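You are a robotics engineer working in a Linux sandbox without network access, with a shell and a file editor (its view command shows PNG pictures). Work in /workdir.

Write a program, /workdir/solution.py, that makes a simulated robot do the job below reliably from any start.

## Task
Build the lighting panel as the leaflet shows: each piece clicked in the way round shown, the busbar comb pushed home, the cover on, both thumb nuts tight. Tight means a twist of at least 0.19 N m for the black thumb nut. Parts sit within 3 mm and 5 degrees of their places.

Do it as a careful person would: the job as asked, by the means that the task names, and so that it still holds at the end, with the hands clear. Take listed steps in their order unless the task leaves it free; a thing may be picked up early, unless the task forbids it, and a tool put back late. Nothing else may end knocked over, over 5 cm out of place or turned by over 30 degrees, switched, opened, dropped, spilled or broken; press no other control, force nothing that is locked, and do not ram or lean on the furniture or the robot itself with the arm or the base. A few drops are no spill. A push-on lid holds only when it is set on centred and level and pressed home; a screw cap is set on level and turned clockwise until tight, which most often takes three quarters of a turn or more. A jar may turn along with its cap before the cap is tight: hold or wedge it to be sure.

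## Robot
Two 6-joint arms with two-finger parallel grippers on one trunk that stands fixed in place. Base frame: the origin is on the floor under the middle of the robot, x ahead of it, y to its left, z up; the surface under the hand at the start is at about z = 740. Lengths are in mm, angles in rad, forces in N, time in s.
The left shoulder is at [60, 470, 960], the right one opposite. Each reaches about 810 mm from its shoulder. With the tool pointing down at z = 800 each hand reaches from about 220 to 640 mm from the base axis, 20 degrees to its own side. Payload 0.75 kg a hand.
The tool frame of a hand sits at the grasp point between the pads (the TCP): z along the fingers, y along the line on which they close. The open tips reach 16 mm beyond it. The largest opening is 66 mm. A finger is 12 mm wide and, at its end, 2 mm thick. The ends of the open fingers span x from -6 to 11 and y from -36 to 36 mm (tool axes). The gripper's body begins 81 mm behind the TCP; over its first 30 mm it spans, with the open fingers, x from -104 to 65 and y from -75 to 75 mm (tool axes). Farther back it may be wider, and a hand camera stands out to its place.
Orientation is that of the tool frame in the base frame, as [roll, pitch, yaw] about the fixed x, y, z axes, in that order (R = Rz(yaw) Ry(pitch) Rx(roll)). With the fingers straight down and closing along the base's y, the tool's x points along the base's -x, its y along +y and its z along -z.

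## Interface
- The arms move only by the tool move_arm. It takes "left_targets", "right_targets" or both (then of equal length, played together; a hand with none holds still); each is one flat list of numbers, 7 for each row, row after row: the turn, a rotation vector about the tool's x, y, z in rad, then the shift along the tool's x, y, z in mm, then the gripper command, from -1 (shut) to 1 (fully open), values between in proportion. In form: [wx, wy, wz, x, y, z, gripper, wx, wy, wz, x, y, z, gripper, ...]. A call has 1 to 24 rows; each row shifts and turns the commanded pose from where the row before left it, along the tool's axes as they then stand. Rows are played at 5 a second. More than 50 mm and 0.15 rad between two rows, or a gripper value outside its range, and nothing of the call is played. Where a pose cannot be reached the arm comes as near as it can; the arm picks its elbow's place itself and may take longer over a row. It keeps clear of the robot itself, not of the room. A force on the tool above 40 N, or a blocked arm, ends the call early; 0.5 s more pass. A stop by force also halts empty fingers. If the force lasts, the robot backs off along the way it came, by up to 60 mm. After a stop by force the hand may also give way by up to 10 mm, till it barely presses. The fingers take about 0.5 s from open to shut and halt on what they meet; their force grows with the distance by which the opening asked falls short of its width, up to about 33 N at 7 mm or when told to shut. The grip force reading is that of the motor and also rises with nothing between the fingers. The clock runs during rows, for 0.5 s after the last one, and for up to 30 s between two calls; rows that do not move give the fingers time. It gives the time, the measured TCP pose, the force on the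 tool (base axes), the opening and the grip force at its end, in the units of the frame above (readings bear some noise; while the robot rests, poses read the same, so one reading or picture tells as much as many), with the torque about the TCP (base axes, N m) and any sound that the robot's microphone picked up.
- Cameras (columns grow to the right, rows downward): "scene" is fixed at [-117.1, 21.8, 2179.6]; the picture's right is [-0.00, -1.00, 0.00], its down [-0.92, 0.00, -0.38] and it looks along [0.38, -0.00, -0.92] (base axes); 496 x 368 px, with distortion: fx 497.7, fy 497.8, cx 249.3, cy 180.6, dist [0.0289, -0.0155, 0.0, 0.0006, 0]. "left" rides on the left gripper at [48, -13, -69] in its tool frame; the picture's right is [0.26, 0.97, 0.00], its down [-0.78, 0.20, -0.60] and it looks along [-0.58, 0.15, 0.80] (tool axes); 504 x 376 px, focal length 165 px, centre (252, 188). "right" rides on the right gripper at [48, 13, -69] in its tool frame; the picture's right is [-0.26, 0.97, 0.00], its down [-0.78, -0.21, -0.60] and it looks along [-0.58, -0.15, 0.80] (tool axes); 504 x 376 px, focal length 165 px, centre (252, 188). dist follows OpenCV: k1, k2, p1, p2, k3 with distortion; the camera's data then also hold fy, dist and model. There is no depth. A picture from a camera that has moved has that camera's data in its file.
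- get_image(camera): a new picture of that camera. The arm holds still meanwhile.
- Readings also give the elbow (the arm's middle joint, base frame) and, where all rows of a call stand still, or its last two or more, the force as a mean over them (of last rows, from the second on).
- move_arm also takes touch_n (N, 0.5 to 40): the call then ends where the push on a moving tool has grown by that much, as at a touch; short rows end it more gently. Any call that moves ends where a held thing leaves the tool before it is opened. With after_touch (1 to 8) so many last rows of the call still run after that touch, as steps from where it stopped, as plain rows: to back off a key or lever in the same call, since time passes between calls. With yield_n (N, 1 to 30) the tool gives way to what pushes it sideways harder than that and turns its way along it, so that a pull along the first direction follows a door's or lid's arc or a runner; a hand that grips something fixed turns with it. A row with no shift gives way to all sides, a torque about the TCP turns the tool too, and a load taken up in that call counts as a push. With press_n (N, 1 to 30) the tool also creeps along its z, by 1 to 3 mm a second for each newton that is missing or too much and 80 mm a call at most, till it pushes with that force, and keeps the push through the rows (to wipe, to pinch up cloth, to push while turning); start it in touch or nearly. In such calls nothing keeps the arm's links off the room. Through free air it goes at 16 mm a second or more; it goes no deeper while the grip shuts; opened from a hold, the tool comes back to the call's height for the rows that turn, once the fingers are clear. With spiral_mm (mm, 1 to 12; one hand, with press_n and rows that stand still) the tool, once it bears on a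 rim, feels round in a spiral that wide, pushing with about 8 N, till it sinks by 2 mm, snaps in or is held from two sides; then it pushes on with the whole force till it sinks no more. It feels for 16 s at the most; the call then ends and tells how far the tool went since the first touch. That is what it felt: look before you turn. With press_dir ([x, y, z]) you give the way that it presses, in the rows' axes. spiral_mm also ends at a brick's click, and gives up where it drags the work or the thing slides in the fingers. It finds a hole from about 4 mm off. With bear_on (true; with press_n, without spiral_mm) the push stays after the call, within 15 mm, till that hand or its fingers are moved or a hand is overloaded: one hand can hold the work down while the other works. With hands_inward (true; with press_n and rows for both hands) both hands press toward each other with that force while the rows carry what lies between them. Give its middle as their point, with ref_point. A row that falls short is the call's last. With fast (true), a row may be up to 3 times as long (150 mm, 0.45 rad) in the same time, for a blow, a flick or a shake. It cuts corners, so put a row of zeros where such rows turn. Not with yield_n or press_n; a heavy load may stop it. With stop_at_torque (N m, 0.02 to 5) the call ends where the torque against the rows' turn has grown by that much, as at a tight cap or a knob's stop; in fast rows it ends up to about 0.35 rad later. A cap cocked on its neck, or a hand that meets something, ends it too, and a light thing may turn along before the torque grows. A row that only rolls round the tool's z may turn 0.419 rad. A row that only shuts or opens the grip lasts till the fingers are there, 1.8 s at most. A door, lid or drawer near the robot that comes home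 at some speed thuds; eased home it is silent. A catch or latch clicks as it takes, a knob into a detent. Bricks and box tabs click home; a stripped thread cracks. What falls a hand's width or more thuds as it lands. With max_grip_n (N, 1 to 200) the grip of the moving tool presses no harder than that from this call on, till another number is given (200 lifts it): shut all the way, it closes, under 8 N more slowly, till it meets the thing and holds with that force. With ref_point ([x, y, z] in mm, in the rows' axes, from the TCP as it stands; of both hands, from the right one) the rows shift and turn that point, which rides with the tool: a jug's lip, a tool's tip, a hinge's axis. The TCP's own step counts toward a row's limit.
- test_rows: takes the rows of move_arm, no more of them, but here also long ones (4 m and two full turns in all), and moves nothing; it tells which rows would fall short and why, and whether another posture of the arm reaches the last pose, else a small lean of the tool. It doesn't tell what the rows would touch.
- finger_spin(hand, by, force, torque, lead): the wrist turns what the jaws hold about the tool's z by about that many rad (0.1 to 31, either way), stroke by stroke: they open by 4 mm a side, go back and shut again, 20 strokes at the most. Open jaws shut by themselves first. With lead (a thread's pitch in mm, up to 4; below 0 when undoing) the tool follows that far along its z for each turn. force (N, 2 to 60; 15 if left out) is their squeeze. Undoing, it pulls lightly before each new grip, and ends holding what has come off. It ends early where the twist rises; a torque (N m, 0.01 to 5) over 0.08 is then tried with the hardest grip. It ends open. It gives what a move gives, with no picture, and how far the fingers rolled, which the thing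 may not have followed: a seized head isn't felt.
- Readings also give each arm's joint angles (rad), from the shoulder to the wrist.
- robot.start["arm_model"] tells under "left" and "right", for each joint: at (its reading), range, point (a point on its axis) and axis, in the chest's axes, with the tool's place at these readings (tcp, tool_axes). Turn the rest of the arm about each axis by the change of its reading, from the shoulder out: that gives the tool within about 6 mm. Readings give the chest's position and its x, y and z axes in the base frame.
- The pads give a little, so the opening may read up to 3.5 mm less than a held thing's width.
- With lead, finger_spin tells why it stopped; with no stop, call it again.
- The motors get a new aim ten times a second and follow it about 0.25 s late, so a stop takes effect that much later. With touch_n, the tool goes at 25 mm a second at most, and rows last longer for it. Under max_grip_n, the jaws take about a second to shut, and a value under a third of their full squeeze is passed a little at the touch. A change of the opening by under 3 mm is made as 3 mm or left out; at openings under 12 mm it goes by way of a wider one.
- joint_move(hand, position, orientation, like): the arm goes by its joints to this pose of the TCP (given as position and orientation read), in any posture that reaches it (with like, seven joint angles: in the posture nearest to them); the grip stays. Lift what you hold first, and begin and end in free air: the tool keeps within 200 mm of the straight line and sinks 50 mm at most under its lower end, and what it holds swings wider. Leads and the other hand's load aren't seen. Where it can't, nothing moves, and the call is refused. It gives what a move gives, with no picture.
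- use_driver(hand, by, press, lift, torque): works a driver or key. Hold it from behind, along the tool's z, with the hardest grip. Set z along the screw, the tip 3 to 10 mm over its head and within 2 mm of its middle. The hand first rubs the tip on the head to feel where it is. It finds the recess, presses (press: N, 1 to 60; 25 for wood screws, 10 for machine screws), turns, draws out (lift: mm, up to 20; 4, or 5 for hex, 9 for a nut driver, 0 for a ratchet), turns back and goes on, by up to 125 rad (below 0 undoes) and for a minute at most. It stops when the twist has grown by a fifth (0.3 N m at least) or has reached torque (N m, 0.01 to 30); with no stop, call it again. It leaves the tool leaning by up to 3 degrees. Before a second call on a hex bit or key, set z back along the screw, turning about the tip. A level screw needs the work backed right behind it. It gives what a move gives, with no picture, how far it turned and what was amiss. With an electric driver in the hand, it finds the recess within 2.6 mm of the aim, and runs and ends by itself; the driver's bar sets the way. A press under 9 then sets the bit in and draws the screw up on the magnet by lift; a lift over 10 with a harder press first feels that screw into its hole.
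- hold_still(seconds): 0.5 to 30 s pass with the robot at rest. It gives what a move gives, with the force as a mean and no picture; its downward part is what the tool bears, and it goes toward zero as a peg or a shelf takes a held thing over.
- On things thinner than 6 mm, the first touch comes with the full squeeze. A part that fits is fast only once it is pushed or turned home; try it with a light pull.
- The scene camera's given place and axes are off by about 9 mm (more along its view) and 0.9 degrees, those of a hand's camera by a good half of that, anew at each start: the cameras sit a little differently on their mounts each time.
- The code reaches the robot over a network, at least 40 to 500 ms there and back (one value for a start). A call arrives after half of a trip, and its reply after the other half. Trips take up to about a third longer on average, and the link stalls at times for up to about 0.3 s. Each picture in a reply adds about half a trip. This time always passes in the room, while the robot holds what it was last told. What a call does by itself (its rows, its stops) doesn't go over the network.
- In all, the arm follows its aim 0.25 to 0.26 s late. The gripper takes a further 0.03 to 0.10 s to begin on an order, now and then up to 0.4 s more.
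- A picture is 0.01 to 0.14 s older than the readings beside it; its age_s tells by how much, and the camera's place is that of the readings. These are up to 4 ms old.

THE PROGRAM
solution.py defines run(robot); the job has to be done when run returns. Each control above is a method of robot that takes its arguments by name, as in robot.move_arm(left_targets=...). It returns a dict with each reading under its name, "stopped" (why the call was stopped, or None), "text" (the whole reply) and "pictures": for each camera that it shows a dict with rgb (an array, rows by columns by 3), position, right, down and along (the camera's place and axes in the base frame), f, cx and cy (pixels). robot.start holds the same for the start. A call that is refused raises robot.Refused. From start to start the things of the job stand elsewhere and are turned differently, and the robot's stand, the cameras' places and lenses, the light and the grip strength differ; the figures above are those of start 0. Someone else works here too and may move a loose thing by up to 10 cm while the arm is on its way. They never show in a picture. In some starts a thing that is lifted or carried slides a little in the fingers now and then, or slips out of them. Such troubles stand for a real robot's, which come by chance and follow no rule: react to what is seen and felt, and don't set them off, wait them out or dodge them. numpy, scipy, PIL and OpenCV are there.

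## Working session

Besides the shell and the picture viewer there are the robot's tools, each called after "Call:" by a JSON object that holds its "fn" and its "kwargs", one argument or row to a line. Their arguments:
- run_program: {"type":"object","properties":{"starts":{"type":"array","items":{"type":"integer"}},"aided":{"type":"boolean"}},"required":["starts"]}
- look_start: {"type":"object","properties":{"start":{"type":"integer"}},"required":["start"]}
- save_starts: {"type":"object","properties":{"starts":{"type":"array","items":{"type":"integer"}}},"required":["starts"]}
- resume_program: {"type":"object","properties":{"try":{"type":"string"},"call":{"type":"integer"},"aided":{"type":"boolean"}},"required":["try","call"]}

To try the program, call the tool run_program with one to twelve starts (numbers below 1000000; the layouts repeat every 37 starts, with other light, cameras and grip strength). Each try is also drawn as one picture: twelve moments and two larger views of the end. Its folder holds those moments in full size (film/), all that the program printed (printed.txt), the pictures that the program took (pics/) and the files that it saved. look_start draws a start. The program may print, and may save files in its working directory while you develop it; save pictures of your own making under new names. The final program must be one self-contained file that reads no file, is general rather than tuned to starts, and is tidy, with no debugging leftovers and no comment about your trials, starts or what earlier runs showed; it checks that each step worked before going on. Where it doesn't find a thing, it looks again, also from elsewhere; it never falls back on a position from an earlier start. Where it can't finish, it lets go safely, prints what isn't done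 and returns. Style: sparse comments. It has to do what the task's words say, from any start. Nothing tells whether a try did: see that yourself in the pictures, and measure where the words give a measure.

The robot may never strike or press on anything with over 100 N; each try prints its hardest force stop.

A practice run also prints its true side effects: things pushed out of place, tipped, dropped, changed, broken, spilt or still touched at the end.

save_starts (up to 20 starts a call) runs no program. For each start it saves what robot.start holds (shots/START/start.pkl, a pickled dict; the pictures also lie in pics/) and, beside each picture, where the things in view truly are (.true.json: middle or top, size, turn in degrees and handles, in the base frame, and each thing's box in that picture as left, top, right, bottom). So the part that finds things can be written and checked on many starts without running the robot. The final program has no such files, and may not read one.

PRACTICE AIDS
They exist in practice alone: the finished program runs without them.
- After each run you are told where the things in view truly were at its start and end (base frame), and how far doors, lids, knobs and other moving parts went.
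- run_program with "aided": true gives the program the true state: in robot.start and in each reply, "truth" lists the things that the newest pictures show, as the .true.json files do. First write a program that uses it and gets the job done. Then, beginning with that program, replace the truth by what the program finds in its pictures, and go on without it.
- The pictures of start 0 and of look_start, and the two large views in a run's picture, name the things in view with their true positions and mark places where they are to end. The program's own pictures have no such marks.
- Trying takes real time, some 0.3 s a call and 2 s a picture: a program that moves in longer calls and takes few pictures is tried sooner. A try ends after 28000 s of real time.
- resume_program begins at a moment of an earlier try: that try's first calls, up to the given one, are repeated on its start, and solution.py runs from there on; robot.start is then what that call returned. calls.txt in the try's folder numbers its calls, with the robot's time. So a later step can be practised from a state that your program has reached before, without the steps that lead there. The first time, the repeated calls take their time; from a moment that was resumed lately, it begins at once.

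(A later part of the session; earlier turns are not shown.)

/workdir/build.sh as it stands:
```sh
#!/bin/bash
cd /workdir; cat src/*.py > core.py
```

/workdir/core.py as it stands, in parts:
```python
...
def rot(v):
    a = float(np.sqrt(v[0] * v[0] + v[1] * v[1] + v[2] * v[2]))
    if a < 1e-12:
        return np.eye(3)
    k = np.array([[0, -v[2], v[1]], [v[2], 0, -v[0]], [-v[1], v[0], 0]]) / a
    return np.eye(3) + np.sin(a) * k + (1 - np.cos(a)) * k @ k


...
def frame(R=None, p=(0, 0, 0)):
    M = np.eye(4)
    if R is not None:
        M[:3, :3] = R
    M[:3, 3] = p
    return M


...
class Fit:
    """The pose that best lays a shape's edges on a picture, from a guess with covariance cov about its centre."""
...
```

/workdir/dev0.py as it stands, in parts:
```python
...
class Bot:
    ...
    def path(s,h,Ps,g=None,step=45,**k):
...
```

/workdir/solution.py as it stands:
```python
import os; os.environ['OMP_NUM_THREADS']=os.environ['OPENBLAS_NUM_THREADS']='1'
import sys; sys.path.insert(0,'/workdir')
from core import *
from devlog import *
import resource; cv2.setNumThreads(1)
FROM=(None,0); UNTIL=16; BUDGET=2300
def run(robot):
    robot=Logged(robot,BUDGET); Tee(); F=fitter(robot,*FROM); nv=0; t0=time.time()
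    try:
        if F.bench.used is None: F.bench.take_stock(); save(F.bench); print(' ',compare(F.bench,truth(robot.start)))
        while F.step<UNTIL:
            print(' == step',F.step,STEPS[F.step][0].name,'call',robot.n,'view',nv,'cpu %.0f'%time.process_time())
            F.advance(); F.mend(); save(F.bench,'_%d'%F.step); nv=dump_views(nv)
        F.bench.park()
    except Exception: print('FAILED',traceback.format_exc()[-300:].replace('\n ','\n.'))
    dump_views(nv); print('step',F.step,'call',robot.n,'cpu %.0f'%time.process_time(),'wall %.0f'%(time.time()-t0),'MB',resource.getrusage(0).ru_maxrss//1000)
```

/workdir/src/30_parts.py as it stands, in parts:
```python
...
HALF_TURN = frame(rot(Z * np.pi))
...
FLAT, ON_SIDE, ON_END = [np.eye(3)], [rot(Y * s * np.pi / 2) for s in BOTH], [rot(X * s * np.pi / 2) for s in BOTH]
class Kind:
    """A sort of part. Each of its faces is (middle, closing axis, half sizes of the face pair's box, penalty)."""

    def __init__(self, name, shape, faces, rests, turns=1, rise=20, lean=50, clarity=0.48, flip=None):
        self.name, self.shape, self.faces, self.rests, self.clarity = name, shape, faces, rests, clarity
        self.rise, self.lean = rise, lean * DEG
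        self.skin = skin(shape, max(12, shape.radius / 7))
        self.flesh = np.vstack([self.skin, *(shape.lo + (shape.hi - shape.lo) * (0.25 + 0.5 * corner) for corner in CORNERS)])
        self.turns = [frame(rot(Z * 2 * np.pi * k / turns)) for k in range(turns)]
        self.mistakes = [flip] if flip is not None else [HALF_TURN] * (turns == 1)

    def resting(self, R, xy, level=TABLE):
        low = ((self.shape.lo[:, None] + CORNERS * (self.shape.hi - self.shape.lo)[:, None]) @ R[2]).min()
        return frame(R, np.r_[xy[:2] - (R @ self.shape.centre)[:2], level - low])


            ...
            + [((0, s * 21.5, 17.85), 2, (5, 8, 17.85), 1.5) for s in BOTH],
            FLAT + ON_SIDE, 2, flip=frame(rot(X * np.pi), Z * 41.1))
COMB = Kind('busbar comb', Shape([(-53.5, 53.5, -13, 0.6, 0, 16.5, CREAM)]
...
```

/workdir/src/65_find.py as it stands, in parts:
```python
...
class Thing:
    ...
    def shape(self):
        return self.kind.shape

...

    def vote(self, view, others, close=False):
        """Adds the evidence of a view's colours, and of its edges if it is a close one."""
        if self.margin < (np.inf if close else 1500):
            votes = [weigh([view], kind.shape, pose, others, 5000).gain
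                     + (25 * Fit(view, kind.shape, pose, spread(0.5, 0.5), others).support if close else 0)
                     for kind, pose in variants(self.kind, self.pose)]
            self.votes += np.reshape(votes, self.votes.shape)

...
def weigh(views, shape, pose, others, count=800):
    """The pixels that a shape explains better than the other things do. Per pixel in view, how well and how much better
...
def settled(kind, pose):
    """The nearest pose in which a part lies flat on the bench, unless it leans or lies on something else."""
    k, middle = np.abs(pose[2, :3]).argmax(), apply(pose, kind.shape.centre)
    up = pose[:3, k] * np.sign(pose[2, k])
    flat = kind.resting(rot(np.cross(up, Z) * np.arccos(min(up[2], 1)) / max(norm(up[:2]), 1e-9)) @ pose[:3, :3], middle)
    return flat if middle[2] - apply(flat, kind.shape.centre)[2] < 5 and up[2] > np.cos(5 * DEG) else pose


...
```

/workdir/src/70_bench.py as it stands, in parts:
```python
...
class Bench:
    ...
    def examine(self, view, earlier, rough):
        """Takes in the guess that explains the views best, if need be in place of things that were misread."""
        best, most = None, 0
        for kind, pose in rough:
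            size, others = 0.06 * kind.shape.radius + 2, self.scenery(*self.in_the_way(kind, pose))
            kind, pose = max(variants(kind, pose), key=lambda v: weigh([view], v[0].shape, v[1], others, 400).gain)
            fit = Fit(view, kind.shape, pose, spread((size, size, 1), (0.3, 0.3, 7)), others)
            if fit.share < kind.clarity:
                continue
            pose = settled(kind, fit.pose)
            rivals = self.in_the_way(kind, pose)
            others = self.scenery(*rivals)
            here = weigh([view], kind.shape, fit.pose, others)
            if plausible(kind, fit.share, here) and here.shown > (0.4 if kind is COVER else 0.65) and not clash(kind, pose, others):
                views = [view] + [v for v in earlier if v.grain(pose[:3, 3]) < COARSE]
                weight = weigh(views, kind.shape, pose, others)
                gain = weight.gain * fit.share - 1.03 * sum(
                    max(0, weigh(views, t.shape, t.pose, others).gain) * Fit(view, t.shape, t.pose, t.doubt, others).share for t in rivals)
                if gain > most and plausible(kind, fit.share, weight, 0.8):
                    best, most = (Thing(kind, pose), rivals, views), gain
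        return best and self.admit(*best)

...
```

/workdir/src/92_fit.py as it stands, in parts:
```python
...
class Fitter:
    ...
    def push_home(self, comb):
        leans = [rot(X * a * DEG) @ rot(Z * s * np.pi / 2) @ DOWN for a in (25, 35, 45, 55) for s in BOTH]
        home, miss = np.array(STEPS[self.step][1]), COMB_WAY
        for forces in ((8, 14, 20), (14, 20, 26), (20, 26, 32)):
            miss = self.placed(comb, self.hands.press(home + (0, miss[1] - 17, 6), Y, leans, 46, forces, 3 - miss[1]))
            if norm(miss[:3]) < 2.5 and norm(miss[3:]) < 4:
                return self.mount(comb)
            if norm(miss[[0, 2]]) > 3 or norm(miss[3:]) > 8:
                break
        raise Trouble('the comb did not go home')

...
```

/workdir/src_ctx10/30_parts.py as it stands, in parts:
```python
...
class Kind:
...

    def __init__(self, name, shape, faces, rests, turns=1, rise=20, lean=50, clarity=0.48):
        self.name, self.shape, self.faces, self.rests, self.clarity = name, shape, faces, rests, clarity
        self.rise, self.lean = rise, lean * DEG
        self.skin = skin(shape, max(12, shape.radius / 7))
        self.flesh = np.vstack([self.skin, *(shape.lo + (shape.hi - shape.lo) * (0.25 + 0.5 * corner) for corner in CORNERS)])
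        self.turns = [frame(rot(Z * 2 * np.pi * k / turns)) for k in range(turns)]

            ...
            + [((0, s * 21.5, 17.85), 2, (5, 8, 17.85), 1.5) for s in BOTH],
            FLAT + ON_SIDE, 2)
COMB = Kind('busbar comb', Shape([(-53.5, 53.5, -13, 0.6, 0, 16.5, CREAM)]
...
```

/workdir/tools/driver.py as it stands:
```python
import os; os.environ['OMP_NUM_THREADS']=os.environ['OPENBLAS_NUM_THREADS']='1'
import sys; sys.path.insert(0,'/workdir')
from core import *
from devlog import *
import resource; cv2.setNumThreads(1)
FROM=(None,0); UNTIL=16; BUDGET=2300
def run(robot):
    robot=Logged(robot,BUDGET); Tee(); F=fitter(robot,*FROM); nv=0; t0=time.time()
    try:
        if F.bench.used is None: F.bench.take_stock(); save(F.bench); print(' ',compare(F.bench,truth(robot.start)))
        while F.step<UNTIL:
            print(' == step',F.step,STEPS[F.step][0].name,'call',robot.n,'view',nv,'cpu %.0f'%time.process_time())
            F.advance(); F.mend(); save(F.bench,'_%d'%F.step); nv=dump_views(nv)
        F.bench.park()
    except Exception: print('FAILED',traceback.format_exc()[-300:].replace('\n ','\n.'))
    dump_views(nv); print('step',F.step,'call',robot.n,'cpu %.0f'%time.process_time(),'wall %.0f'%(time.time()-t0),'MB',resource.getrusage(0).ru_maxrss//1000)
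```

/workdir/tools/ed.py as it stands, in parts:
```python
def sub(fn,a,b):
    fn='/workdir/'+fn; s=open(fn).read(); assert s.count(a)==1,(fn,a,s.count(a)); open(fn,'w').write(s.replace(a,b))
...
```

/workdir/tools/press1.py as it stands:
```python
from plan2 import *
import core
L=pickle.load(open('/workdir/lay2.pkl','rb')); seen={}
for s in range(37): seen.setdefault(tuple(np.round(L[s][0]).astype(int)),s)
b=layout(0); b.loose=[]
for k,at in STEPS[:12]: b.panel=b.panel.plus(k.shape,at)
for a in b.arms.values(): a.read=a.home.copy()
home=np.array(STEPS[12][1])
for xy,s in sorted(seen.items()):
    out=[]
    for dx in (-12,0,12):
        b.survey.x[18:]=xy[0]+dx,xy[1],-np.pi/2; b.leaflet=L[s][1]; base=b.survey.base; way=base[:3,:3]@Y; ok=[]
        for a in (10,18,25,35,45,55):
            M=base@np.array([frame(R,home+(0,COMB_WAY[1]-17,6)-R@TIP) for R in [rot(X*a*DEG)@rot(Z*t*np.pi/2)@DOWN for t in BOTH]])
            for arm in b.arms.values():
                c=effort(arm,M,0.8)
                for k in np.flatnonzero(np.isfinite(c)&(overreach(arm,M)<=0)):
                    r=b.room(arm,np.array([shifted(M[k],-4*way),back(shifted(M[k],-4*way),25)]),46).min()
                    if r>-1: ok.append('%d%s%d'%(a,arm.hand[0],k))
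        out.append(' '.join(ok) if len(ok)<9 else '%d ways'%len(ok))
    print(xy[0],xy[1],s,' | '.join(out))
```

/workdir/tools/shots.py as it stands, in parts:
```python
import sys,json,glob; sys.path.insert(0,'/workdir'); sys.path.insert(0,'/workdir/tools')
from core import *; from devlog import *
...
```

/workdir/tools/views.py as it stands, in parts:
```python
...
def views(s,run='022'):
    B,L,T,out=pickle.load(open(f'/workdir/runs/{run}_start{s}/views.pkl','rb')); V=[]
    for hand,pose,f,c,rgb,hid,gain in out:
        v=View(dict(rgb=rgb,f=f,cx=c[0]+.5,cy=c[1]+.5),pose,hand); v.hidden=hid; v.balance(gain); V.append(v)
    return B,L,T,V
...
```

```bash
cd /workdir; export OMP_NUM_THREADS=1 OPENBLAS_NUM_THREADS=1; cat > /tmp/e.py <<'E'
import sys; sys.path.insert(0,'/workdir/tools')
from ed import *
sub('src/30_parts.py','''        self.mistakes = [flip] if flip is not None else [HALF_TURN] * (turns == 1)
''','''        self.mistakes = {1: [HALF_TURN], 2: [frame(rot(X * np.pi), Z * (shape.lo[0, 2] + shape.hi[0, 2]))]}.get(turns, [])
''')
sub('src/30_parts.py',"rise=20, lean=50, clarity=0.48, flip=None):","rise=20, lean=50, clarity=0.48):")
sub('src/30_parts.py',"FLAT + ON_SIDE, 2, flip=frame(rot(X * np.pi), Z * 41.1))","FLAT + ON_SIDE, 2)")
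sub('src/30_parts.py','''    """A sort of part. Each of its faces is (middle, closing axis, half sizes of the face pair's box, penalty)."""''',
'''    """A sort of part. Each of its faces is (middle, closing axis, half sizes of the face pair's box, penalty).
    Turns leave it the same; a mistake is a turn that leaves only its main body the same."""''')
sub('src/70_bench.py','''                gain = weight.gain * fit.share - 1.03 * sum(
                    max(0, weigh(views, t.shape, t.pose, others).gain) * Fit(view, t.shape, t.pose, t.doubt, others).share for t in rivals)
''','''                gain = weight.gain * fit.share - 1.03 * sum(rival.claim(views, others) for rival in rivals)
''')
sub('src/65_find.py','''    def vote(self, view, others, close=False):''','''    def claim(self, views, others):
        """How well the thing explains the views."""
        fit = Fit(views[0], self.shape, self.pose, self.doubt, others)
        return fit.share * max(0, *(weigh(views, self.shape, pose, others).gain for pose in (self.pose, settled(self.kind, fit.pose))))

    def vote(self, view, others, close=False):''')
E
python /tmp/e.py; ./build.sh; cd tools; sed -i 's/b.leaflet=L\[s\]\[1\]; base=b.survey.base;/b.leaflet=L[s][1]; base=b.survey.base; b.loose=[Thing(COMB,base@frame(p=home+COMB_WAY))];/; s/for a in (10,18,25,35,45,55)/for a in (13,17,21,25,35)/; s/ok.append(.%d%s%d.%(a,arm.hand\[0\],k))/ok.append("%d%s%d:%.1f"%(a,arm.hand[0],k,r))/; s/for dx in (-12,0,12)/for dx in (-14,0)/' press1.py; python press1.py | head -4; cat sv6.py | head -50
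```

```text
375 -25 14 13l1:2.2 13r1:2.2 17l1:2.8 17r1:2.8 21l1:3.5 21r1:3.5 | 13l1:2.2 13r1:2.2 17l1:2.8 17r1:2.8 21l1:3.5 21r1:3.5 25l1:3.4 25r1:3.4
375 75 32 13l1:2.2 13r1:2.2 17l1:2.8 17r1:2.8 21l1:3.5 21r1:3.5 | 13l1:2.2 13r1:2.2 17l1:2.8 17r1:2.8 21l1:3.5 21r1:3.5 25l1:3.4 25r1:3.4
425 -175 22 13r0:2.3 13r1:2.2 17r0:2.6 17r1:2.8 21r1:3.5 25r1:3.4 35r1:2.1 | 13r0:2.3 13r1:2.2 17r0:2.6 17r1:2.8 21r0:2.8 21r1:3.5 25r1:3.4 35r1:2.1
425 -75 16 14 ways | 14 ways
from sv import *
from multiprocessing import Pool
import core
def status(b,T):
    ok=0; bad=[]
    for t in b.loose:
        o=min(T,key=lambda x:norm(x.middle-t.middle)); d=norm(o.middle-t.middle)
        if d<7 and o.kind in FAMILY[t.kind] and abs(abs(o.pose[2,2])-abs(t.pose[2,2]))<.3:
            ok+=1
            if o.kind is not t.kind: bad.append('%s?%s:%.0f'%(t.kind.name[-6:],o.kind.name[-6:],t.margin))
        else: bad.append('%s@%s(%s %.0f)'%(t.kind.name[-8:],t.middle[:2].round(),o.kind.name[-8:],d))
    return ok,bad
def job(run):
    b,V,T=survey(run); b.loose=[]; t0=time.process_time(); out=[]; last=None; core.say=lambda *w: out.append('[-%s]'%w[1][-8:])
    for j,v in enumerate(V):
        b.observe(v,V[:j]); ok,bad=status(b,T); bad2=[x for x in bad if '@' in x]
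        if bad2!=last and bad2: out.append('%d:%s'%(j,bad2))
        last=bad2
        if len(b.loose)>=16 and j>=11: break
    print(run,'views',j+1,'/',len(V),'ok',ok,bad,'missing',[t.kind.name for t in T if min(norm(t.middle-x.middle) for x in b.loose)>7],'cpu %.0f'%(time.process_time()-t0),*out,'margins',sorted(round(t.margin) for t in b.loose if t.margin<300),flush=True)
if __name__=='__main__':
    with Pool(2) as p: p.map(job,sys.argv[1:] or ['042_start%d'%s for s in (1,2,3,4,6,7,9,10)],1)
```

```bash
cd /workdir; export OMP_NUM_THREADS=1 OPENBLAS_NUM_THREADS=1; sed -i 's/for a in (25, 35, 45, 55) for s in BOTH/for a in (20, 27, 35, 45, 55) for s in BOTH/' src/92_fit.py; ./build.sh; cd tools; cat sv.py | head -30; time python sv6.py 053_start{36,25,28,35} 052_start{29,11} 2>&1 | cut -c1-260
```

```text
import sys; sys.path.insert(0,'/workdir')
from devlog import *
from core import *
import glob, json
def truths(s):
    t=json.load(open(f'/workdir/shots/{s%37}/pics/000_scene.true.json')); t=t['things'] if isinstance(t,dict) else t
    return [x for x in t if x['name'] in KINDS]
def tpose(t,shift):
    k=KINDS[t['name']]; R=rot(Z*t['yaw']*DEG)
    if t['tilt']: R=R@(rot(X*np.pi/2) if k in(NEUTRAL,EARTH) else np.array([[0,0,1],[0,-1,0],[1,0,0.]]))
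    return Thing(k,k.resting(R,np.array(t['centre'])+shift))
def survey(run):
    """bench after survey, its views, true things in the bench's frame"""
    n=int(sorted(glob.glob(f'/workdir/runs/{run}/state_*.pkl'))[0].split('state_')[1][:4]); b=restore(run,n); L=load(run); V=[]
    b.floor=TABLE+85
    for a in b.arms.values(): a.note(L[0][2])
    V=[b.picture(a,L[0][2]['pictures'][h]) for h,a in b.arms.items()]
    for i,(nm,k,r) in enumerate(L[1:n+1],1):
        if nm=='get_image': V.append(b.picture(b.arms[k['camera']],r['pictures'][k['camera']])); V[-1].call=i
        else:
            for a in b.arms.values(): a.note(r)
    for h in HANDS:
        own=[v for v in V if v.hand==h]; b.gains[h]=b.gains[h]*colour_cast(own[:6],b.survey.base)
        for v in own: v.balance(b.gains[h])
    b.panel=BASE
    T=truths(int(run.split('start')[1])); c=np.array([t['centre'] for t in T]); m=np.array([t.middle for t in b.loose])
    d=m[np.linalg.norm(c[:,None]-m,axis=2).argmin(1)]-c; ok=np.linalg.norm(d-np.median(d,0),axis=1)<8
    A=np.c_[np.ones(len(c)),c[:,:2]]; co=np.linalg.lstsq(A[ok],d[ok],rcond=None)[0]
    return b,V,[tpose(t,s) for t,s in zip(T,A@co)]
def crop(v,p,r=70,s=200,things=()):
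053_start25 views 18 / 18 ok 15 [] missing ['busbar comb'] cpu 17 margins [1, 94, 118, 130, 157, 179, 188, 280]
053_start36 views 21 / 22 ok 16 [] missing [] cpu 24 margins [31, 160, 163, 180, 195]
053_start28 views 15 / 17 ok 16 [] missing [] cpu 24 margins [24, 40, 217, 241]
053_start35 views 22 / 23 ok 16 [] missing [] cpu 23 margins [46, 47, 146, 160, 212, 294]
052_start29 views 18 / 20 ok 16 [] missing [] cpu 25 margins [47, 52, 108, 157, 174, 221, 230]
052_start11 views 24 / 27 ok 16 [] missing [] cpu 32 margins [4, 52, 66, 114]
real	1m20.950s
user	2m27.208s
sys	0m1.226s
```

```bash
cd /workdir; export OMP_NUM_THREADS=1 OPENBLAS_NUM_THREADS=1; head -1 runs/053_start25/log.txt; cp core.py /tmp/core_new.py; cp core_053.py core.py; (cd tools; python sv6.py 053_start25 | cut -c1-200); cp /tmp/core_new.py core.py; cp tools/driver.py solution.py; cp core.py core_054.py
```

```text
  16 things, shift [-0.29 -3.82  0.13], bad []
053_start25 views 18 / 18 ok 15 [] missing ['busbar comb'] cpu 19 margins [1, 94, 157, 179, 188, 280]
```

Call:
{"fn": "run_program", "kwargs": {
  "starts": [36,88,106,74,79,89,93,95],
  "aided": true
}}

```text
start 36: the program ran to its end; ended at 2436 s after 1257 calls; force stops 0; side effects: none; picture: runs/054_start36/film.png
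truly, at the start (base frame, mm): busbar comb middle [239.0, 13.0, 748.0], turned -53.0 degrees; white panel cover middle [353.0, 393.0, 766.0], turned -96.0 degrees; blue neutral bar middle [251.0, 186.0, 748.0], turned -26.0 degrees; green earth bar middle [662.0, 210.0, 748.0], turned -119.0 degrees; red main switch middle [470.0, -458.0, 758.0], turned 133.0 degrees; black earth leakage trip middle [259.0, -208.0, 758.0], turned 98.0 degrees; green breaker middle [295.0, -346.0, 778.0], turned -90.0 degrees; green breaker middle [397.0, -238.0, 778.0], turned -84.0 degrees; yellow breaker middle [267.0, -411.0, 778.0], turned -112.0 degrees; blue breaker middle [278.0, -305.0, 778.0], turned -81.0 degrees; blue breaker middle [418.0, -363.0, 778.0], turned -85.0 degrees; grey time switch middle [545.0, -270.0, 758.0], turned -164.0 degrees; white blanking piece middle [557.0, -125.0, 749.0], turned 130.0 degrees; black end stop middle [362.0, -520.0, 745.0], turned -160.0 degrees; black thumb nut middle [604.0, -504.0, 748.0], turned -175.0 degrees; black thumb nut middle [373.0, -287.0, 748.0], turned 113.0 degrees
truly, at the end (base frame, mm): white panel cover middle [375.0, -25.0, 790.0], turned -90.0 degrees; red main switch middle [375.0, 65.0, 784.0], turned -90.0 degrees; black earth leakage trip middle [375.0, 29.0, 784.0], turned -90.0 degrees; green breaker middle [375.0, -16.0, 784.0], turned -90.0 degrees; green breaker middle [375.0, 2.0, 784.0], turned -90.0 degrees; yellow breaker middle [375.0, -34.0, 784.0], turned -90.0 degrees; blue breaker middle [375.0, -70.0, 784.0], turned -90.0 degrees; blue breaker middle [375.0, -52.0, 784.0], turned -90.0 degrees; grey time switch middle [375.0, -97.0, 782.0], turned -90.0 degrees; white blanking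 piece middle [375.0, -124.0, 779.0], turned 90.0 degrees; black thumb nut middle [375.0, 104.0, 802.0], turned 139.0 degrees; black thumb nut middle [375.0, -154.0, 802.0], turned 11.0 degrees
Setback: the fingers missed the white blanking piece.
step 16 call 1257 cpu 181 wall 1463 MB 769

start 88: the program ran to its end; ended at 3203 s after 1381 calls; force stops 0; side effects: none; picture: runs/054_start88/film.png
truly, at the start (base frame, mm): busbar comb middle [244.0, 21.0, 748.0], turned 73.0 degrees; white panel cover middle [328.0, 284.0, 766.0], turned -92.0 degrees; blue neutral bar middle [554.0, 246.0, 748.0], turned 148.0 degrees; green earth bar middle [501.0, 384.0, 748.0], turned 22.0 degrees; red main switch middle [373.0, -514.0, 758.0], turned -5.0 degrees; black earth leakage trip middle [385.0, -289.0, 758.0], turned -88.0 degrees; green breaker middle [246.0, -363.0, 778.0], turned -79.0 degrees; green breaker middle [439.0, -222.0, 778.0], turned -88.0 degrees; yellow breaker middle [352.0, -410.0, 778.0], turned -97.0 degrees; blue breaker middle [244.0, -286.0, 778.0], turned -74.0 degrees; blue breaker middle [400.0, -354.0, 778.0], turned -95.0 degrees; grey time switch middle [517.0, -120.0, 758.0], turned -130.0 degrees; white blanking piece middle [607.0, -290.0, 749.0], turned -79.0 degrees; black end stop middle [633.0, -370.0, 745.0], turned -123.0 degrees; black thumb nut middle [544.0, -369.0, 748.0], turned -50.0 degrees; black thumb nut middle [468.0, -296.0, 748.0], turned 42.0 degrees
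truly, at the end (base frame, mm): white panel cover middle [375.0, -25.0, 790.0], turned -90.0 degrees; red main switch middle [375.0, 65.0, 784.0], turned -90.0 degrees; black earth leakage trip middle [375.0, 29.0, 784.0], turned -90.0 degrees; green breaker middle [375.0, -16.0, 784.0], turned -90.0 degrees; green breaker middle [375.0, 2.0, 784.0], turned -90.0 degrees; yellow breaker middle [375.0, -34.0, 784.0], turned -90.0 degrees; blue breaker middle [375.0, -70.0, 784.0], turned -90.0 degrees; blue breaker middle [375.0, -52.0, 784.0], turned -90.0 degrees; grey time switch middle [375.0, -97.0, 782.0], turned -90.0 degrees; white blanking piece middle [375.0, -124.0, 779.0], turned -90.0 degrees; black thumb nut middle [375.0, 104.0, 802.0], turned 94.0 degrees; black thumb nut middle [375.0, -154.0, 802.0], turned 74.0 degrees
Setback: the grey time switch slipped.
Setback: the grey time switch slipped.
Setback: the right arm was stopped: out of reach.
Setback: the white blanking piece is not held as was thought.
Setback: the white blanking piece is not held as was thought.
step 16 call 1381 cpu 394 wall 1935 MB 769

start 106: the program ran to its end; ended at 2276 s after 1293 calls; force stops 0; side effects: none; picture: runs/054_start106/film.png
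truly, at the start (base frame, mm): busbar comb middle [232.0, 136.0, 748.0], turned 99.0 degrees; white panel cover middle [325.0, 431.0, 766.0], turned -91.0 degrees; blue neutral bar middle [466.0, 405.0, 748.0], turned 77.0 degrees; green earth bar middle [617.0, 361.0, 748.0], turned 158.0 degrees; red main switch middle [282.0, -415.0, 758.0], turned 160.0 degrees; black earth leakage trip middle [228.0, -102.0, 758.0], turned 137.0 degrees; green breaker middle [296.0, -266.0, 778.0], turned -95.0 degrees; green breaker middle [364.0, -136.0, 778.0], turned -89.0 degrees; yellow breaker middle [290.0, -329.0, 778.0], turned -89.0 degrees; blue breaker middle [264.0, -190.0, 778.0], turned -92.0 degrees; blue breaker middle [479.0, -225.0, 778.0], turned -109.0 degrees; grey time switch middle [544.0, -60.0, 758.0], turned 3.0 degrees; white blanking piece middle [374.0, -197.0, 749.0], turned -5.0 degrees; black end stop middle [590.0, -245.0, 745.0], turned -50.0 degrees; black thumb nut middle [521.0, -153.0, 748.0], turned -58.0 degrees; black thumb nut middle [432.0, -294.0, 748.0], turned -35.0 degrees
truly, at the end (base frame, mm): white panel cover middle [374.0, 75.0, 790.0], turned -90.0 degrees; red main switch middle [375.0, 165.0, 784.0], turned -90.0 degrees; black earth leakage trip middle [375.0, 129.0, 784.0], turned -90.0 degrees; green breaker middle [375.0, 84.0, 784.0], turned -90.0 degrees; green breaker middle [375.0, 102.0, 784.0], turned -90.0 degrees; yellow breaker middle [375.0, 66.0, 784.0], turned -90.0 degrees; blue breaker middle [375.0, 30.0, 784.0], turned -90.0 degrees; blue breaker middle [375.0, 48.0, 784.0], turned -90.0 degrees; grey time switch middle [375.0, 3.0, 782.0], turned -90.0 degrees; white blanking piece middle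 [375.0, -24.0, 779.0], turned -90.0 degrees; black thumb nut middle [375.0, -54.0, 802.0], turned 102.0 degrees; black thumb nut middle [375.0, 204.0, 802.0], turned 117.0 degrees
Setback: the grey time switch is not as it was.
step 16 call 1293 cpu 259 wall 1526 MB 669

start 74: the program ran to its end; ended at 2529 s after 1362 calls; force stops 0; side effects: none; picture: runs/054_start74/film.png
truly, at the start (base frame, mm): busbar comb middle [332.0, 77.0, 748.0], turned 89.0 degrees; white panel cover middle [408.0, 410.0, 766.0], turned -91.0 degrees; blue neutral bar middle [574.0, 322.0, 748.0], turned -150.0 degrees; green earth bar middle [698.0, 419.0, 748.0], turned -154.0 degrees; red main switch middle [504.0, -431.0, 758.0], turned 16.0 degrees; black earth leakage trip middle [407.0, -116.0, 758.0], turned -13.0 degrees; green breaker middle [367.0, -265.0, 778.0], turned -91.0 degrees; green breaker middle [597.0, -148.0, 778.0], turned -80.0 degrees; yellow breaker middle [398.0, -327.0, 778.0], turned -68.0 degrees; blue breaker middle [334.0, -210.0, 778.0], turned -81.0 degrees; blue breaker middle [521.0, -268.0, 778.0], turned -107.0 degrees; grey time switch middle [634.0, -293.0, 758.0], turned -170.0 degrees; white blanking piece middle [320.0, -61.0, 749.0], turned -166.0 degrees; black end stop middle [636.0, -68.0, 745.0], turned -52.0 degrees; black thumb nut middle [766.0, -360.0, 748.0], turned 75.0 degrees; black thumb nut middle [555.0, -335.0, 748.0], turned 175.0 degrees
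truly, at the end (base frame, mm): white panel cover middle [475.0, 75.0, 790.0], turned -90.0 degrees; red main switch middle [475.0, 165.0, 784.0], turned -90.0 degrees; black earth leakage trip middle [475.0, 129.0, 784.0], turned -90.0 degrees; green breaker middle [475.0, 102.0, 784.0], turned -90.0 degrees; green breaker middle [475.0, 84.0, 784.0], turned -90.0 degrees; yellow breaker middle [475.0, 66.0, 784.0], turned -90.0 degrees; blue breaker middle [475.0, 30.0, 784.0], turned -90.0 degrees; blue breaker middle [475.0, 48.0, 784.0], turned -90.0 degrees; grey time switch middle [475.0, 3.0, 782.0], turned -90.0 degrees; white blanking piece middle [475.0, -24.0, 779.0], turned -90.0 degrees; black thumb nut middle [475.0, -54.0, 802.0], turned -62.0 degrees; black thumb nut middle [475.0, 204.0, 802.0], turned 89.0 degrees
Setback: the black earth leakage trip is not as it was.
Setback: the white blanking piece is not held as was thought.
step 16 call 1362 cpu 194 wall 1538 MB 718

start 79: the program ran to its end; ended at 2847 s after 1641 calls; force stops 0; side effects: none; picture: runs/054_start79/film.png
truly, at the start (base frame, mm): busbar comb middle [286.0, 46.0, 748.0], turned 94.0 degrees; white panel cover middle [410.0, 384.0, 766.0], turned 74.0 degrees; blue neutral bar middle [636.0, 127.0, 748.0], turned -173.0 degrees; green earth bar middle [628.0, 359.0, 748.0], turned 23.0 degrees; red main switch middle [363.0, -398.0, 758.0], turned -105.0 degrees; black earth leakage trip middle [338.0, -97.0, 758.0], turned -31.0 degrees; green breaker middle [504.0, -318.0, 778.0], turned -53.0 degrees; green breaker middle [486.0, -171.0, 778.0], turned -75.0 degrees; yellow breaker middle [340.0, -259.0, 778.0], turned -76.0 degrees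; blue breaker middle [356.0, -199.0, 778.0], turned -88.0 degrees; blue breaker middle [536.0, -254.0, 778.0], turned -101.0 degrees; grey time switch middle [606.0, -166.0, 758.0], turned -61.0 degrees; white blanking piece middle [339.0, 34.0, 749.0], turned 84.0 degrees; black end stop middle [584.0, -450.0, 745.0], turned -54.0 degrees; black thumb nut middle [632.0, -279.0, 748.0], turned 162.0 degrees; black thumb nut middle [686.0, -257.0, 748.0], turned -164.0 degrees
truly, at the end (base frame, mm): white panel cover middle [474.0, 75.0, 790.0], turned -90.0 degrees; red main switch middle [475.0, 165.0, 784.0], turned -90.0 degrees; black earth leakage trip middle [475.0, 129.0, 784.0], turned -90.0 degrees; green breaker middle [475.0, 102.0, 784.0], turned -90.0 degrees; green breaker middle [475.0, 84.0, 784.0], turned -90.0 degrees; yellow breaker middle [475.0, 66.0, 784.0], turned -90.0 degrees; blue breaker middle [475.0, 30.0, 784.0], turned -90.0 degrees; blue breaker middle [475.0, 48.0, 784.0], turned -90.0 degrees; grey time switch middle [475.0, 3.0, 782.0], turned -90.0 degrees; white blanking piece middle [475.0, -24.0, 779.0], turned -90.0 degrees; black thumb nut middle [475.0, 204.0, 802.0], turned 128.0 degrees; black thumb nut middle [475.0, -54.0, 802.0], turned -166.0 degrees
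Setback: the green earth bar slipped.
Setback: the green breaker slipped.
Setback: the green breaker slipped.
Setback: the green breaker is not held as was thought.
Setback: the grey time switch is not held as was thought.
Setback: the white panel cover slipped.
Setback: the black thumb nut slipped.
step 16 call 1641 cpu 289 wall 1771 MB 743

start 89: the program ran to its end; ended at 2404 s after 1268 calls; force stops 0; side effects: none; picture: runs/054_start89/film.png
truly, at the start (base frame, mm): busbar comb middle [585.0, 195.0, 748.0], turned -104.0 degrees; white panel cover middle [411.0, 465.0, 766.0], turned 90.0 degrees; blue neutral bar middle [638.0, 504.0, 748.0], turned -161.0 degrees; green earth bar middle [574.0, 342.0, 748.0], turned -59.0 degrees; red main switch middle [453.0, -151.0, 758.0], turned -70.0 degrees; black earth leakage trip middle [263.0, 110.0, 758.0], turned -93.0 degrees; green breaker middle [341.0, -207.0, 778.0], turned -72.0 degrees; green breaker middle [375.0, -55.0, 778.0], turned -93.0 degrees; yellow breaker middle [321.0, -264.0, 778.0], turned -91.0 degrees; blue breaker middle [308.0, -128.0, 778.0], turned -80.0 degrees; blue breaker middle [476.0, -74.0, 778.0], turned -102.0 degrees; grey time switch middle [586.0, -318.0, 758.0], turned -138.0 degrees; white blanking piece middle [582.0, -57.0, 749.0], turned -89.0 degrees; black end stop middle [460.0, -268.0, 745.0], turned -98.0 degrees; black thumb nut middle [449.0, -361.0, 748.0], turned -120.0 degrees; black thumb nut middle [335.0, -338.0, 748.0], turned 111.0 degrees
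truly, at the end (base frame, mm): white panel cover middle [424.0, 126.0, 790.0], turned -90.0 degrees; red main switch middle [425.0, 215.0, 784.0], turned -90.0 degrees; black earth leakage trip middle [425.0, 179.0, 784.0], turned -90.0 degrees; green breaker middle [425.0, 134.0, 784.0], turned -91.0 degrees; green breaker middle [425.0, 152.0, 784.0], turned -90.0 degrees; yellow breaker middle [425.0, 116.0, 784.0], turned -90.0 degrees; blue breaker middle [425.0, 98.0, 784.0], turned -90.0 degrees; blue breaker middle [425.0, 80.0, 784.0], turned -90.0 degrees; grey time switch middle [425.0, 53.0, 782.0], turned -90.0 degrees; white blanking piece middle [425.0, 26.0, 779.0], turned -90.0 degrees; black thumb nut middle [425.0, 254.0, 802.0], turned 32.0 degrees; black thumb nut middle [425.0, -4.0, 802.0], turned 20.0 degrees
Setback: the black end stop is not held as was thought.
step 16 call 1268 cpu 163 wall 1498 MB 671

start 93: the program ran to its end; ended at 2193 s after 1213 calls; force stops 0; side effects: none; picture: runs/054_start93/film.png
truly, at the start (base frame, mm): busbar comb middle [580.0, 115.0, 748.0], turned -43.0 degrees; white panel cover middle [344.0, 412.0, 766.0], turned -90.0 degrees; blue neutral bar middle [516.0, 279.0, 748.0], turned -24.0 degrees; green earth bar middle [566.0, 453.0, 748.0], turned 130.0 degrees; red main switch middle [301.0, -406.0, 758.0], turned -140.0 degrees; black earth leakage trip middle [278.0, 20.0, 758.0], turned -10.0 degrees; green breaker middle [423.0, -196.0, 778.0], turned -108.0 degrees; green breaker middle [503.0, -112.0, 778.0], turned -77.0 degrees; yellow breaker middle [340.0, -259.0, 778.0], turned -114.0 degrees; blue breaker middle [397.0, -98.0, 778.0], turned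 -84.0 degrees; blue breaker middle [528.0, -171.0, 778.0], turned -93.0 degrees; grey time switch middle [561.0, -283.0, 758.0], turned -137.0 degrees; white blanking piece middle [415.0, -356.0, 749.0], turned 48.0 degrees; black end stop middle [454.0, -262.0, 745.0], turned -111.0 degrees; black thumb nut middle [491.0, -434.0, 748.0], turned 5.0 degrees
truly, at the end (base frame, mm): white panel cover middle [425.0, 75.0, 790.0], turned -90.0 degrees; red main switch middle [425.0, 165.0, 784.0], turned -90.0 degrees; black earth leakage trip middle [425.0, 129.0, 784.0], turned -90.0 degrees; green breaker middle [425.0, 84.0, 784.0], turned -90.0 degrees; green breaker middle [425.0, 102.0, 784.0], turned -90.0 degrees; yellow breaker middle [425.0, 66.0, 784.0], turned -90.0 degrees; blue breaker middle [425.0, 30.0, 784.0], turned -90.0 degrees; blue breaker middle [425.0, 48.0, 784.0], turned -90.0 degrees; grey time switch middle [425.0, 3.0, 782.0], turned -89.0 degrees; white blanking piece middle [425.0, -24.0, 779.0], turned -90.0 degrees; black thumb nut middle [425.0, -54.0, 802.0], turned -124.0 degrees; black thumb nut middle [425.0, 204.0, 802.0], turned -56.0 degrees
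step 16 call 1213 cpu 176 wall 1365 MB 690

start 95: the program ran to its end; ended at 2264 s after 1304 calls; force stops 0; side effects: none; picture: runs/054_start95/film.png
truly, at the start (base frame, mm): busbar comb middle [579.0, 177.0, 748.0], turned -56.0 degrees; white panel cover middle [345.0, 450.0, 766.0], turned -91.0 degrees; blue neutral bar middle [581.0, 434.0, 748.0], turned 175.0 degrees; green earth bar middle [657.0, 522.0, 748.0], turned 5.0 degrees; red main switch middle [575.0, -119.0, 758.0], turned 59.0 degrees; black earth leakage trip middle [282.0, -14.0, 758.0], turned 171.0 degrees; green breaker middle [303.0, -189.0, 778.0], turned -91.0 degrees; green breaker middle [449.0, -81.0, 778.0], turned -80.0 degrees; yellow breaker middle [299.0, -241.0, 778.0], turned -116.0 degrees; blue breaker middle [362.0, -141.0, 778.0], turned -106.0 degrees; blue breaker middle [436.0, -233.0, 778.0], turned -66.0 degrees; grey time switch middle [656.0, -253.0, 758.0], turned 71.0 degrees; white blanking piece middle [355.0, -345.0, 749.0], turned 121.0 degrees; black end stop middle [449.0, -349.0, 745.0], turned -25.0 degrees; black thumb nut middle [574.0, -3.0, 748.0], turned 26.0 degrees; black thumb nut middle [472.0, -173.0, 748.0], turned -145.0 degrees
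truly, at the end (base frame, mm): white panel cover middle [424.0, 126.0, 790.0], turned -90.0 degrees; red main switch middle [425.0, 215.0, 784.0], turned -90.0 degrees; black earth leakage trip middle [425.0, 179.0, 784.0], turned -90.0 degrees; green breaker middle [425.0, 134.0, 784.0], turned -90.0 degrees; green breaker middle [425.0, 152.0, 784.0], turned -90.0 degrees; yellow breaker middle [425.0, 116.0, 784.0], turned -90.0 degrees; blue breaker middle [425.0, 80.0, 784.0], turned -90.0 degrees; blue breaker middle [425.0, 98.0, 784.0], turned -90.0 degrees; grey time switch middle [425.0, 53.0, 782.0], turned -90.0 degrees; white blanking piece middle [425.0, 26.0, 779.0], turned -90.0 degrees; black thumb nut middle [425.0, 254.0, 802.0], turned 131.0 degrees; black thumb nut middle [425.0, -4.0, 802.0], turned 132.0 degrees
Setback: the blue neutral bar is not as it was.
Setback: the grey time switch is not as it was.
step 16 call 1304 cpu 170 wall 1440 MB 705
```

```bash
cd /workdir && ls && cat tools/release.py && cat build.sh && wc -l src/*.py
```

```text
__pycache__
base0.pkl
body.pkl
build.sh
core.py
core_050.py
core_051.py
core_052.py
core_053.py
core_054.py
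dev0.py
devlog.py
final.py
final_049.py
fing.pkl
gt.pkl
hues.pkl
lay2.pkl
layouts.pkl
params.pkl
params0.pkl
pics
runs
shots
solution.py
src
src_ctx10
src_ctx7
start0
sv4.pkl
tools
v
"""core.py without the logging -> final.py"""
import ast,re,builtins
src=open('/workdir/core.py').read(); tree=ast.parse(src); lines=src.split('\n'); drop=set()
for n in ast.walk(tree):
    seg=ast.get_source_segment(src,n) if isinstance(n,(ast.Expr,ast.Assign)) else ''
    if seg and re.match(r'say\(|SHOW\b',seg): drop|=set(range(n.lineno-1,n.end_lineno))
    if isinstance(n,ast.FunctionDef) and n.name in('say','six'): drop|=set(range(n.lineno-1,n.end_lineno+2))
out='\n'.join(l for i,l in enumerate(lines) if i not in drop)
out=re.sub(r'\n{4,}','\n\n\n',out).rstrip()+'\n'
t=ast.parse(out); assert not re.search(r'\b(say|SHOW|six|LIMIT|truth)\b|robot\.n\b',out)
open('/workdir/final.py','w').write(out)
loads={n.id for n in ast.walk(t) if isinstance(n,ast.Name) and isinstance(n.ctx,ast.Load)}|{n.attr for n in ast.walk(t) if isinstance(n,ast.Attribute) and isinstance(n.ctx,ast.Load)}
defs={n.name for n in ast.walk(t) if isinstance(n,(ast.FunctionDef,ast.ClassDef))}|{n.id for n in ast.walk(t) if isinstance(n,ast.Name) and isinstance(n.ctx,ast.Store)}|{n.attr for n in ast.walk(t) if isinstance(n,ast.Attribute) and isinstance(n.ctx,ast.Store)}|{(a.asname or a.name) for n in ast.walk(t) if isinstance(n,(ast.Import,ast.ImportFrom)) for a in n.names}
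args={a.arg for n in ast.walk(t) if isinstance(n,ast.arguments) for a in n.args+n.kwonlyargs+[x for x in (n.vararg,n.kwarg) if x]}|{n.name for n in ast.walk(t) if isinstance(n,ast.ExceptHandler)}
print('unused',sorted(defs-loads-{'_','__init__','run'}))
print('undefined',sorted({n.id for n in ast.walk(t) if isinstance(n,ast.Name)}-defs-args-set(dir(builtins))))
for f in ast.walk(t):
    if isinstance(f,ast.FunctionDef):
        ld={n.id for n in ast.walk(f) if isinstance(n,ast.Name) and isinstance(n.ctx,ast.Load)}
        u={n.id for n in ast.walk(f) if isinstance(n,ast.Name) and isinstance(n.ctx,ast.Store)}-ld-{'_'}
        if u: print('unused locals',f.name,u)
print(len(out.split('\n')),'lines; long:',sum(len(l)>130 for l in out.split('\n')))
#!/bin/bash
cd /workdir; cat src/*.py > core.py
    93 src/10_geom.py
   119 src/20_shape.py
   117 src/30_parts.py
   216 src/40_view.py
    96 src/45_hand.py
   291 src/50_arm.py
   103 src/60_sight.py
   270 src/65_find.py
   367 src/70_bench.py
   253 src/80_plan.py
   238 src/90_job.py
   426 src/92_fit.py
  2589 total
```

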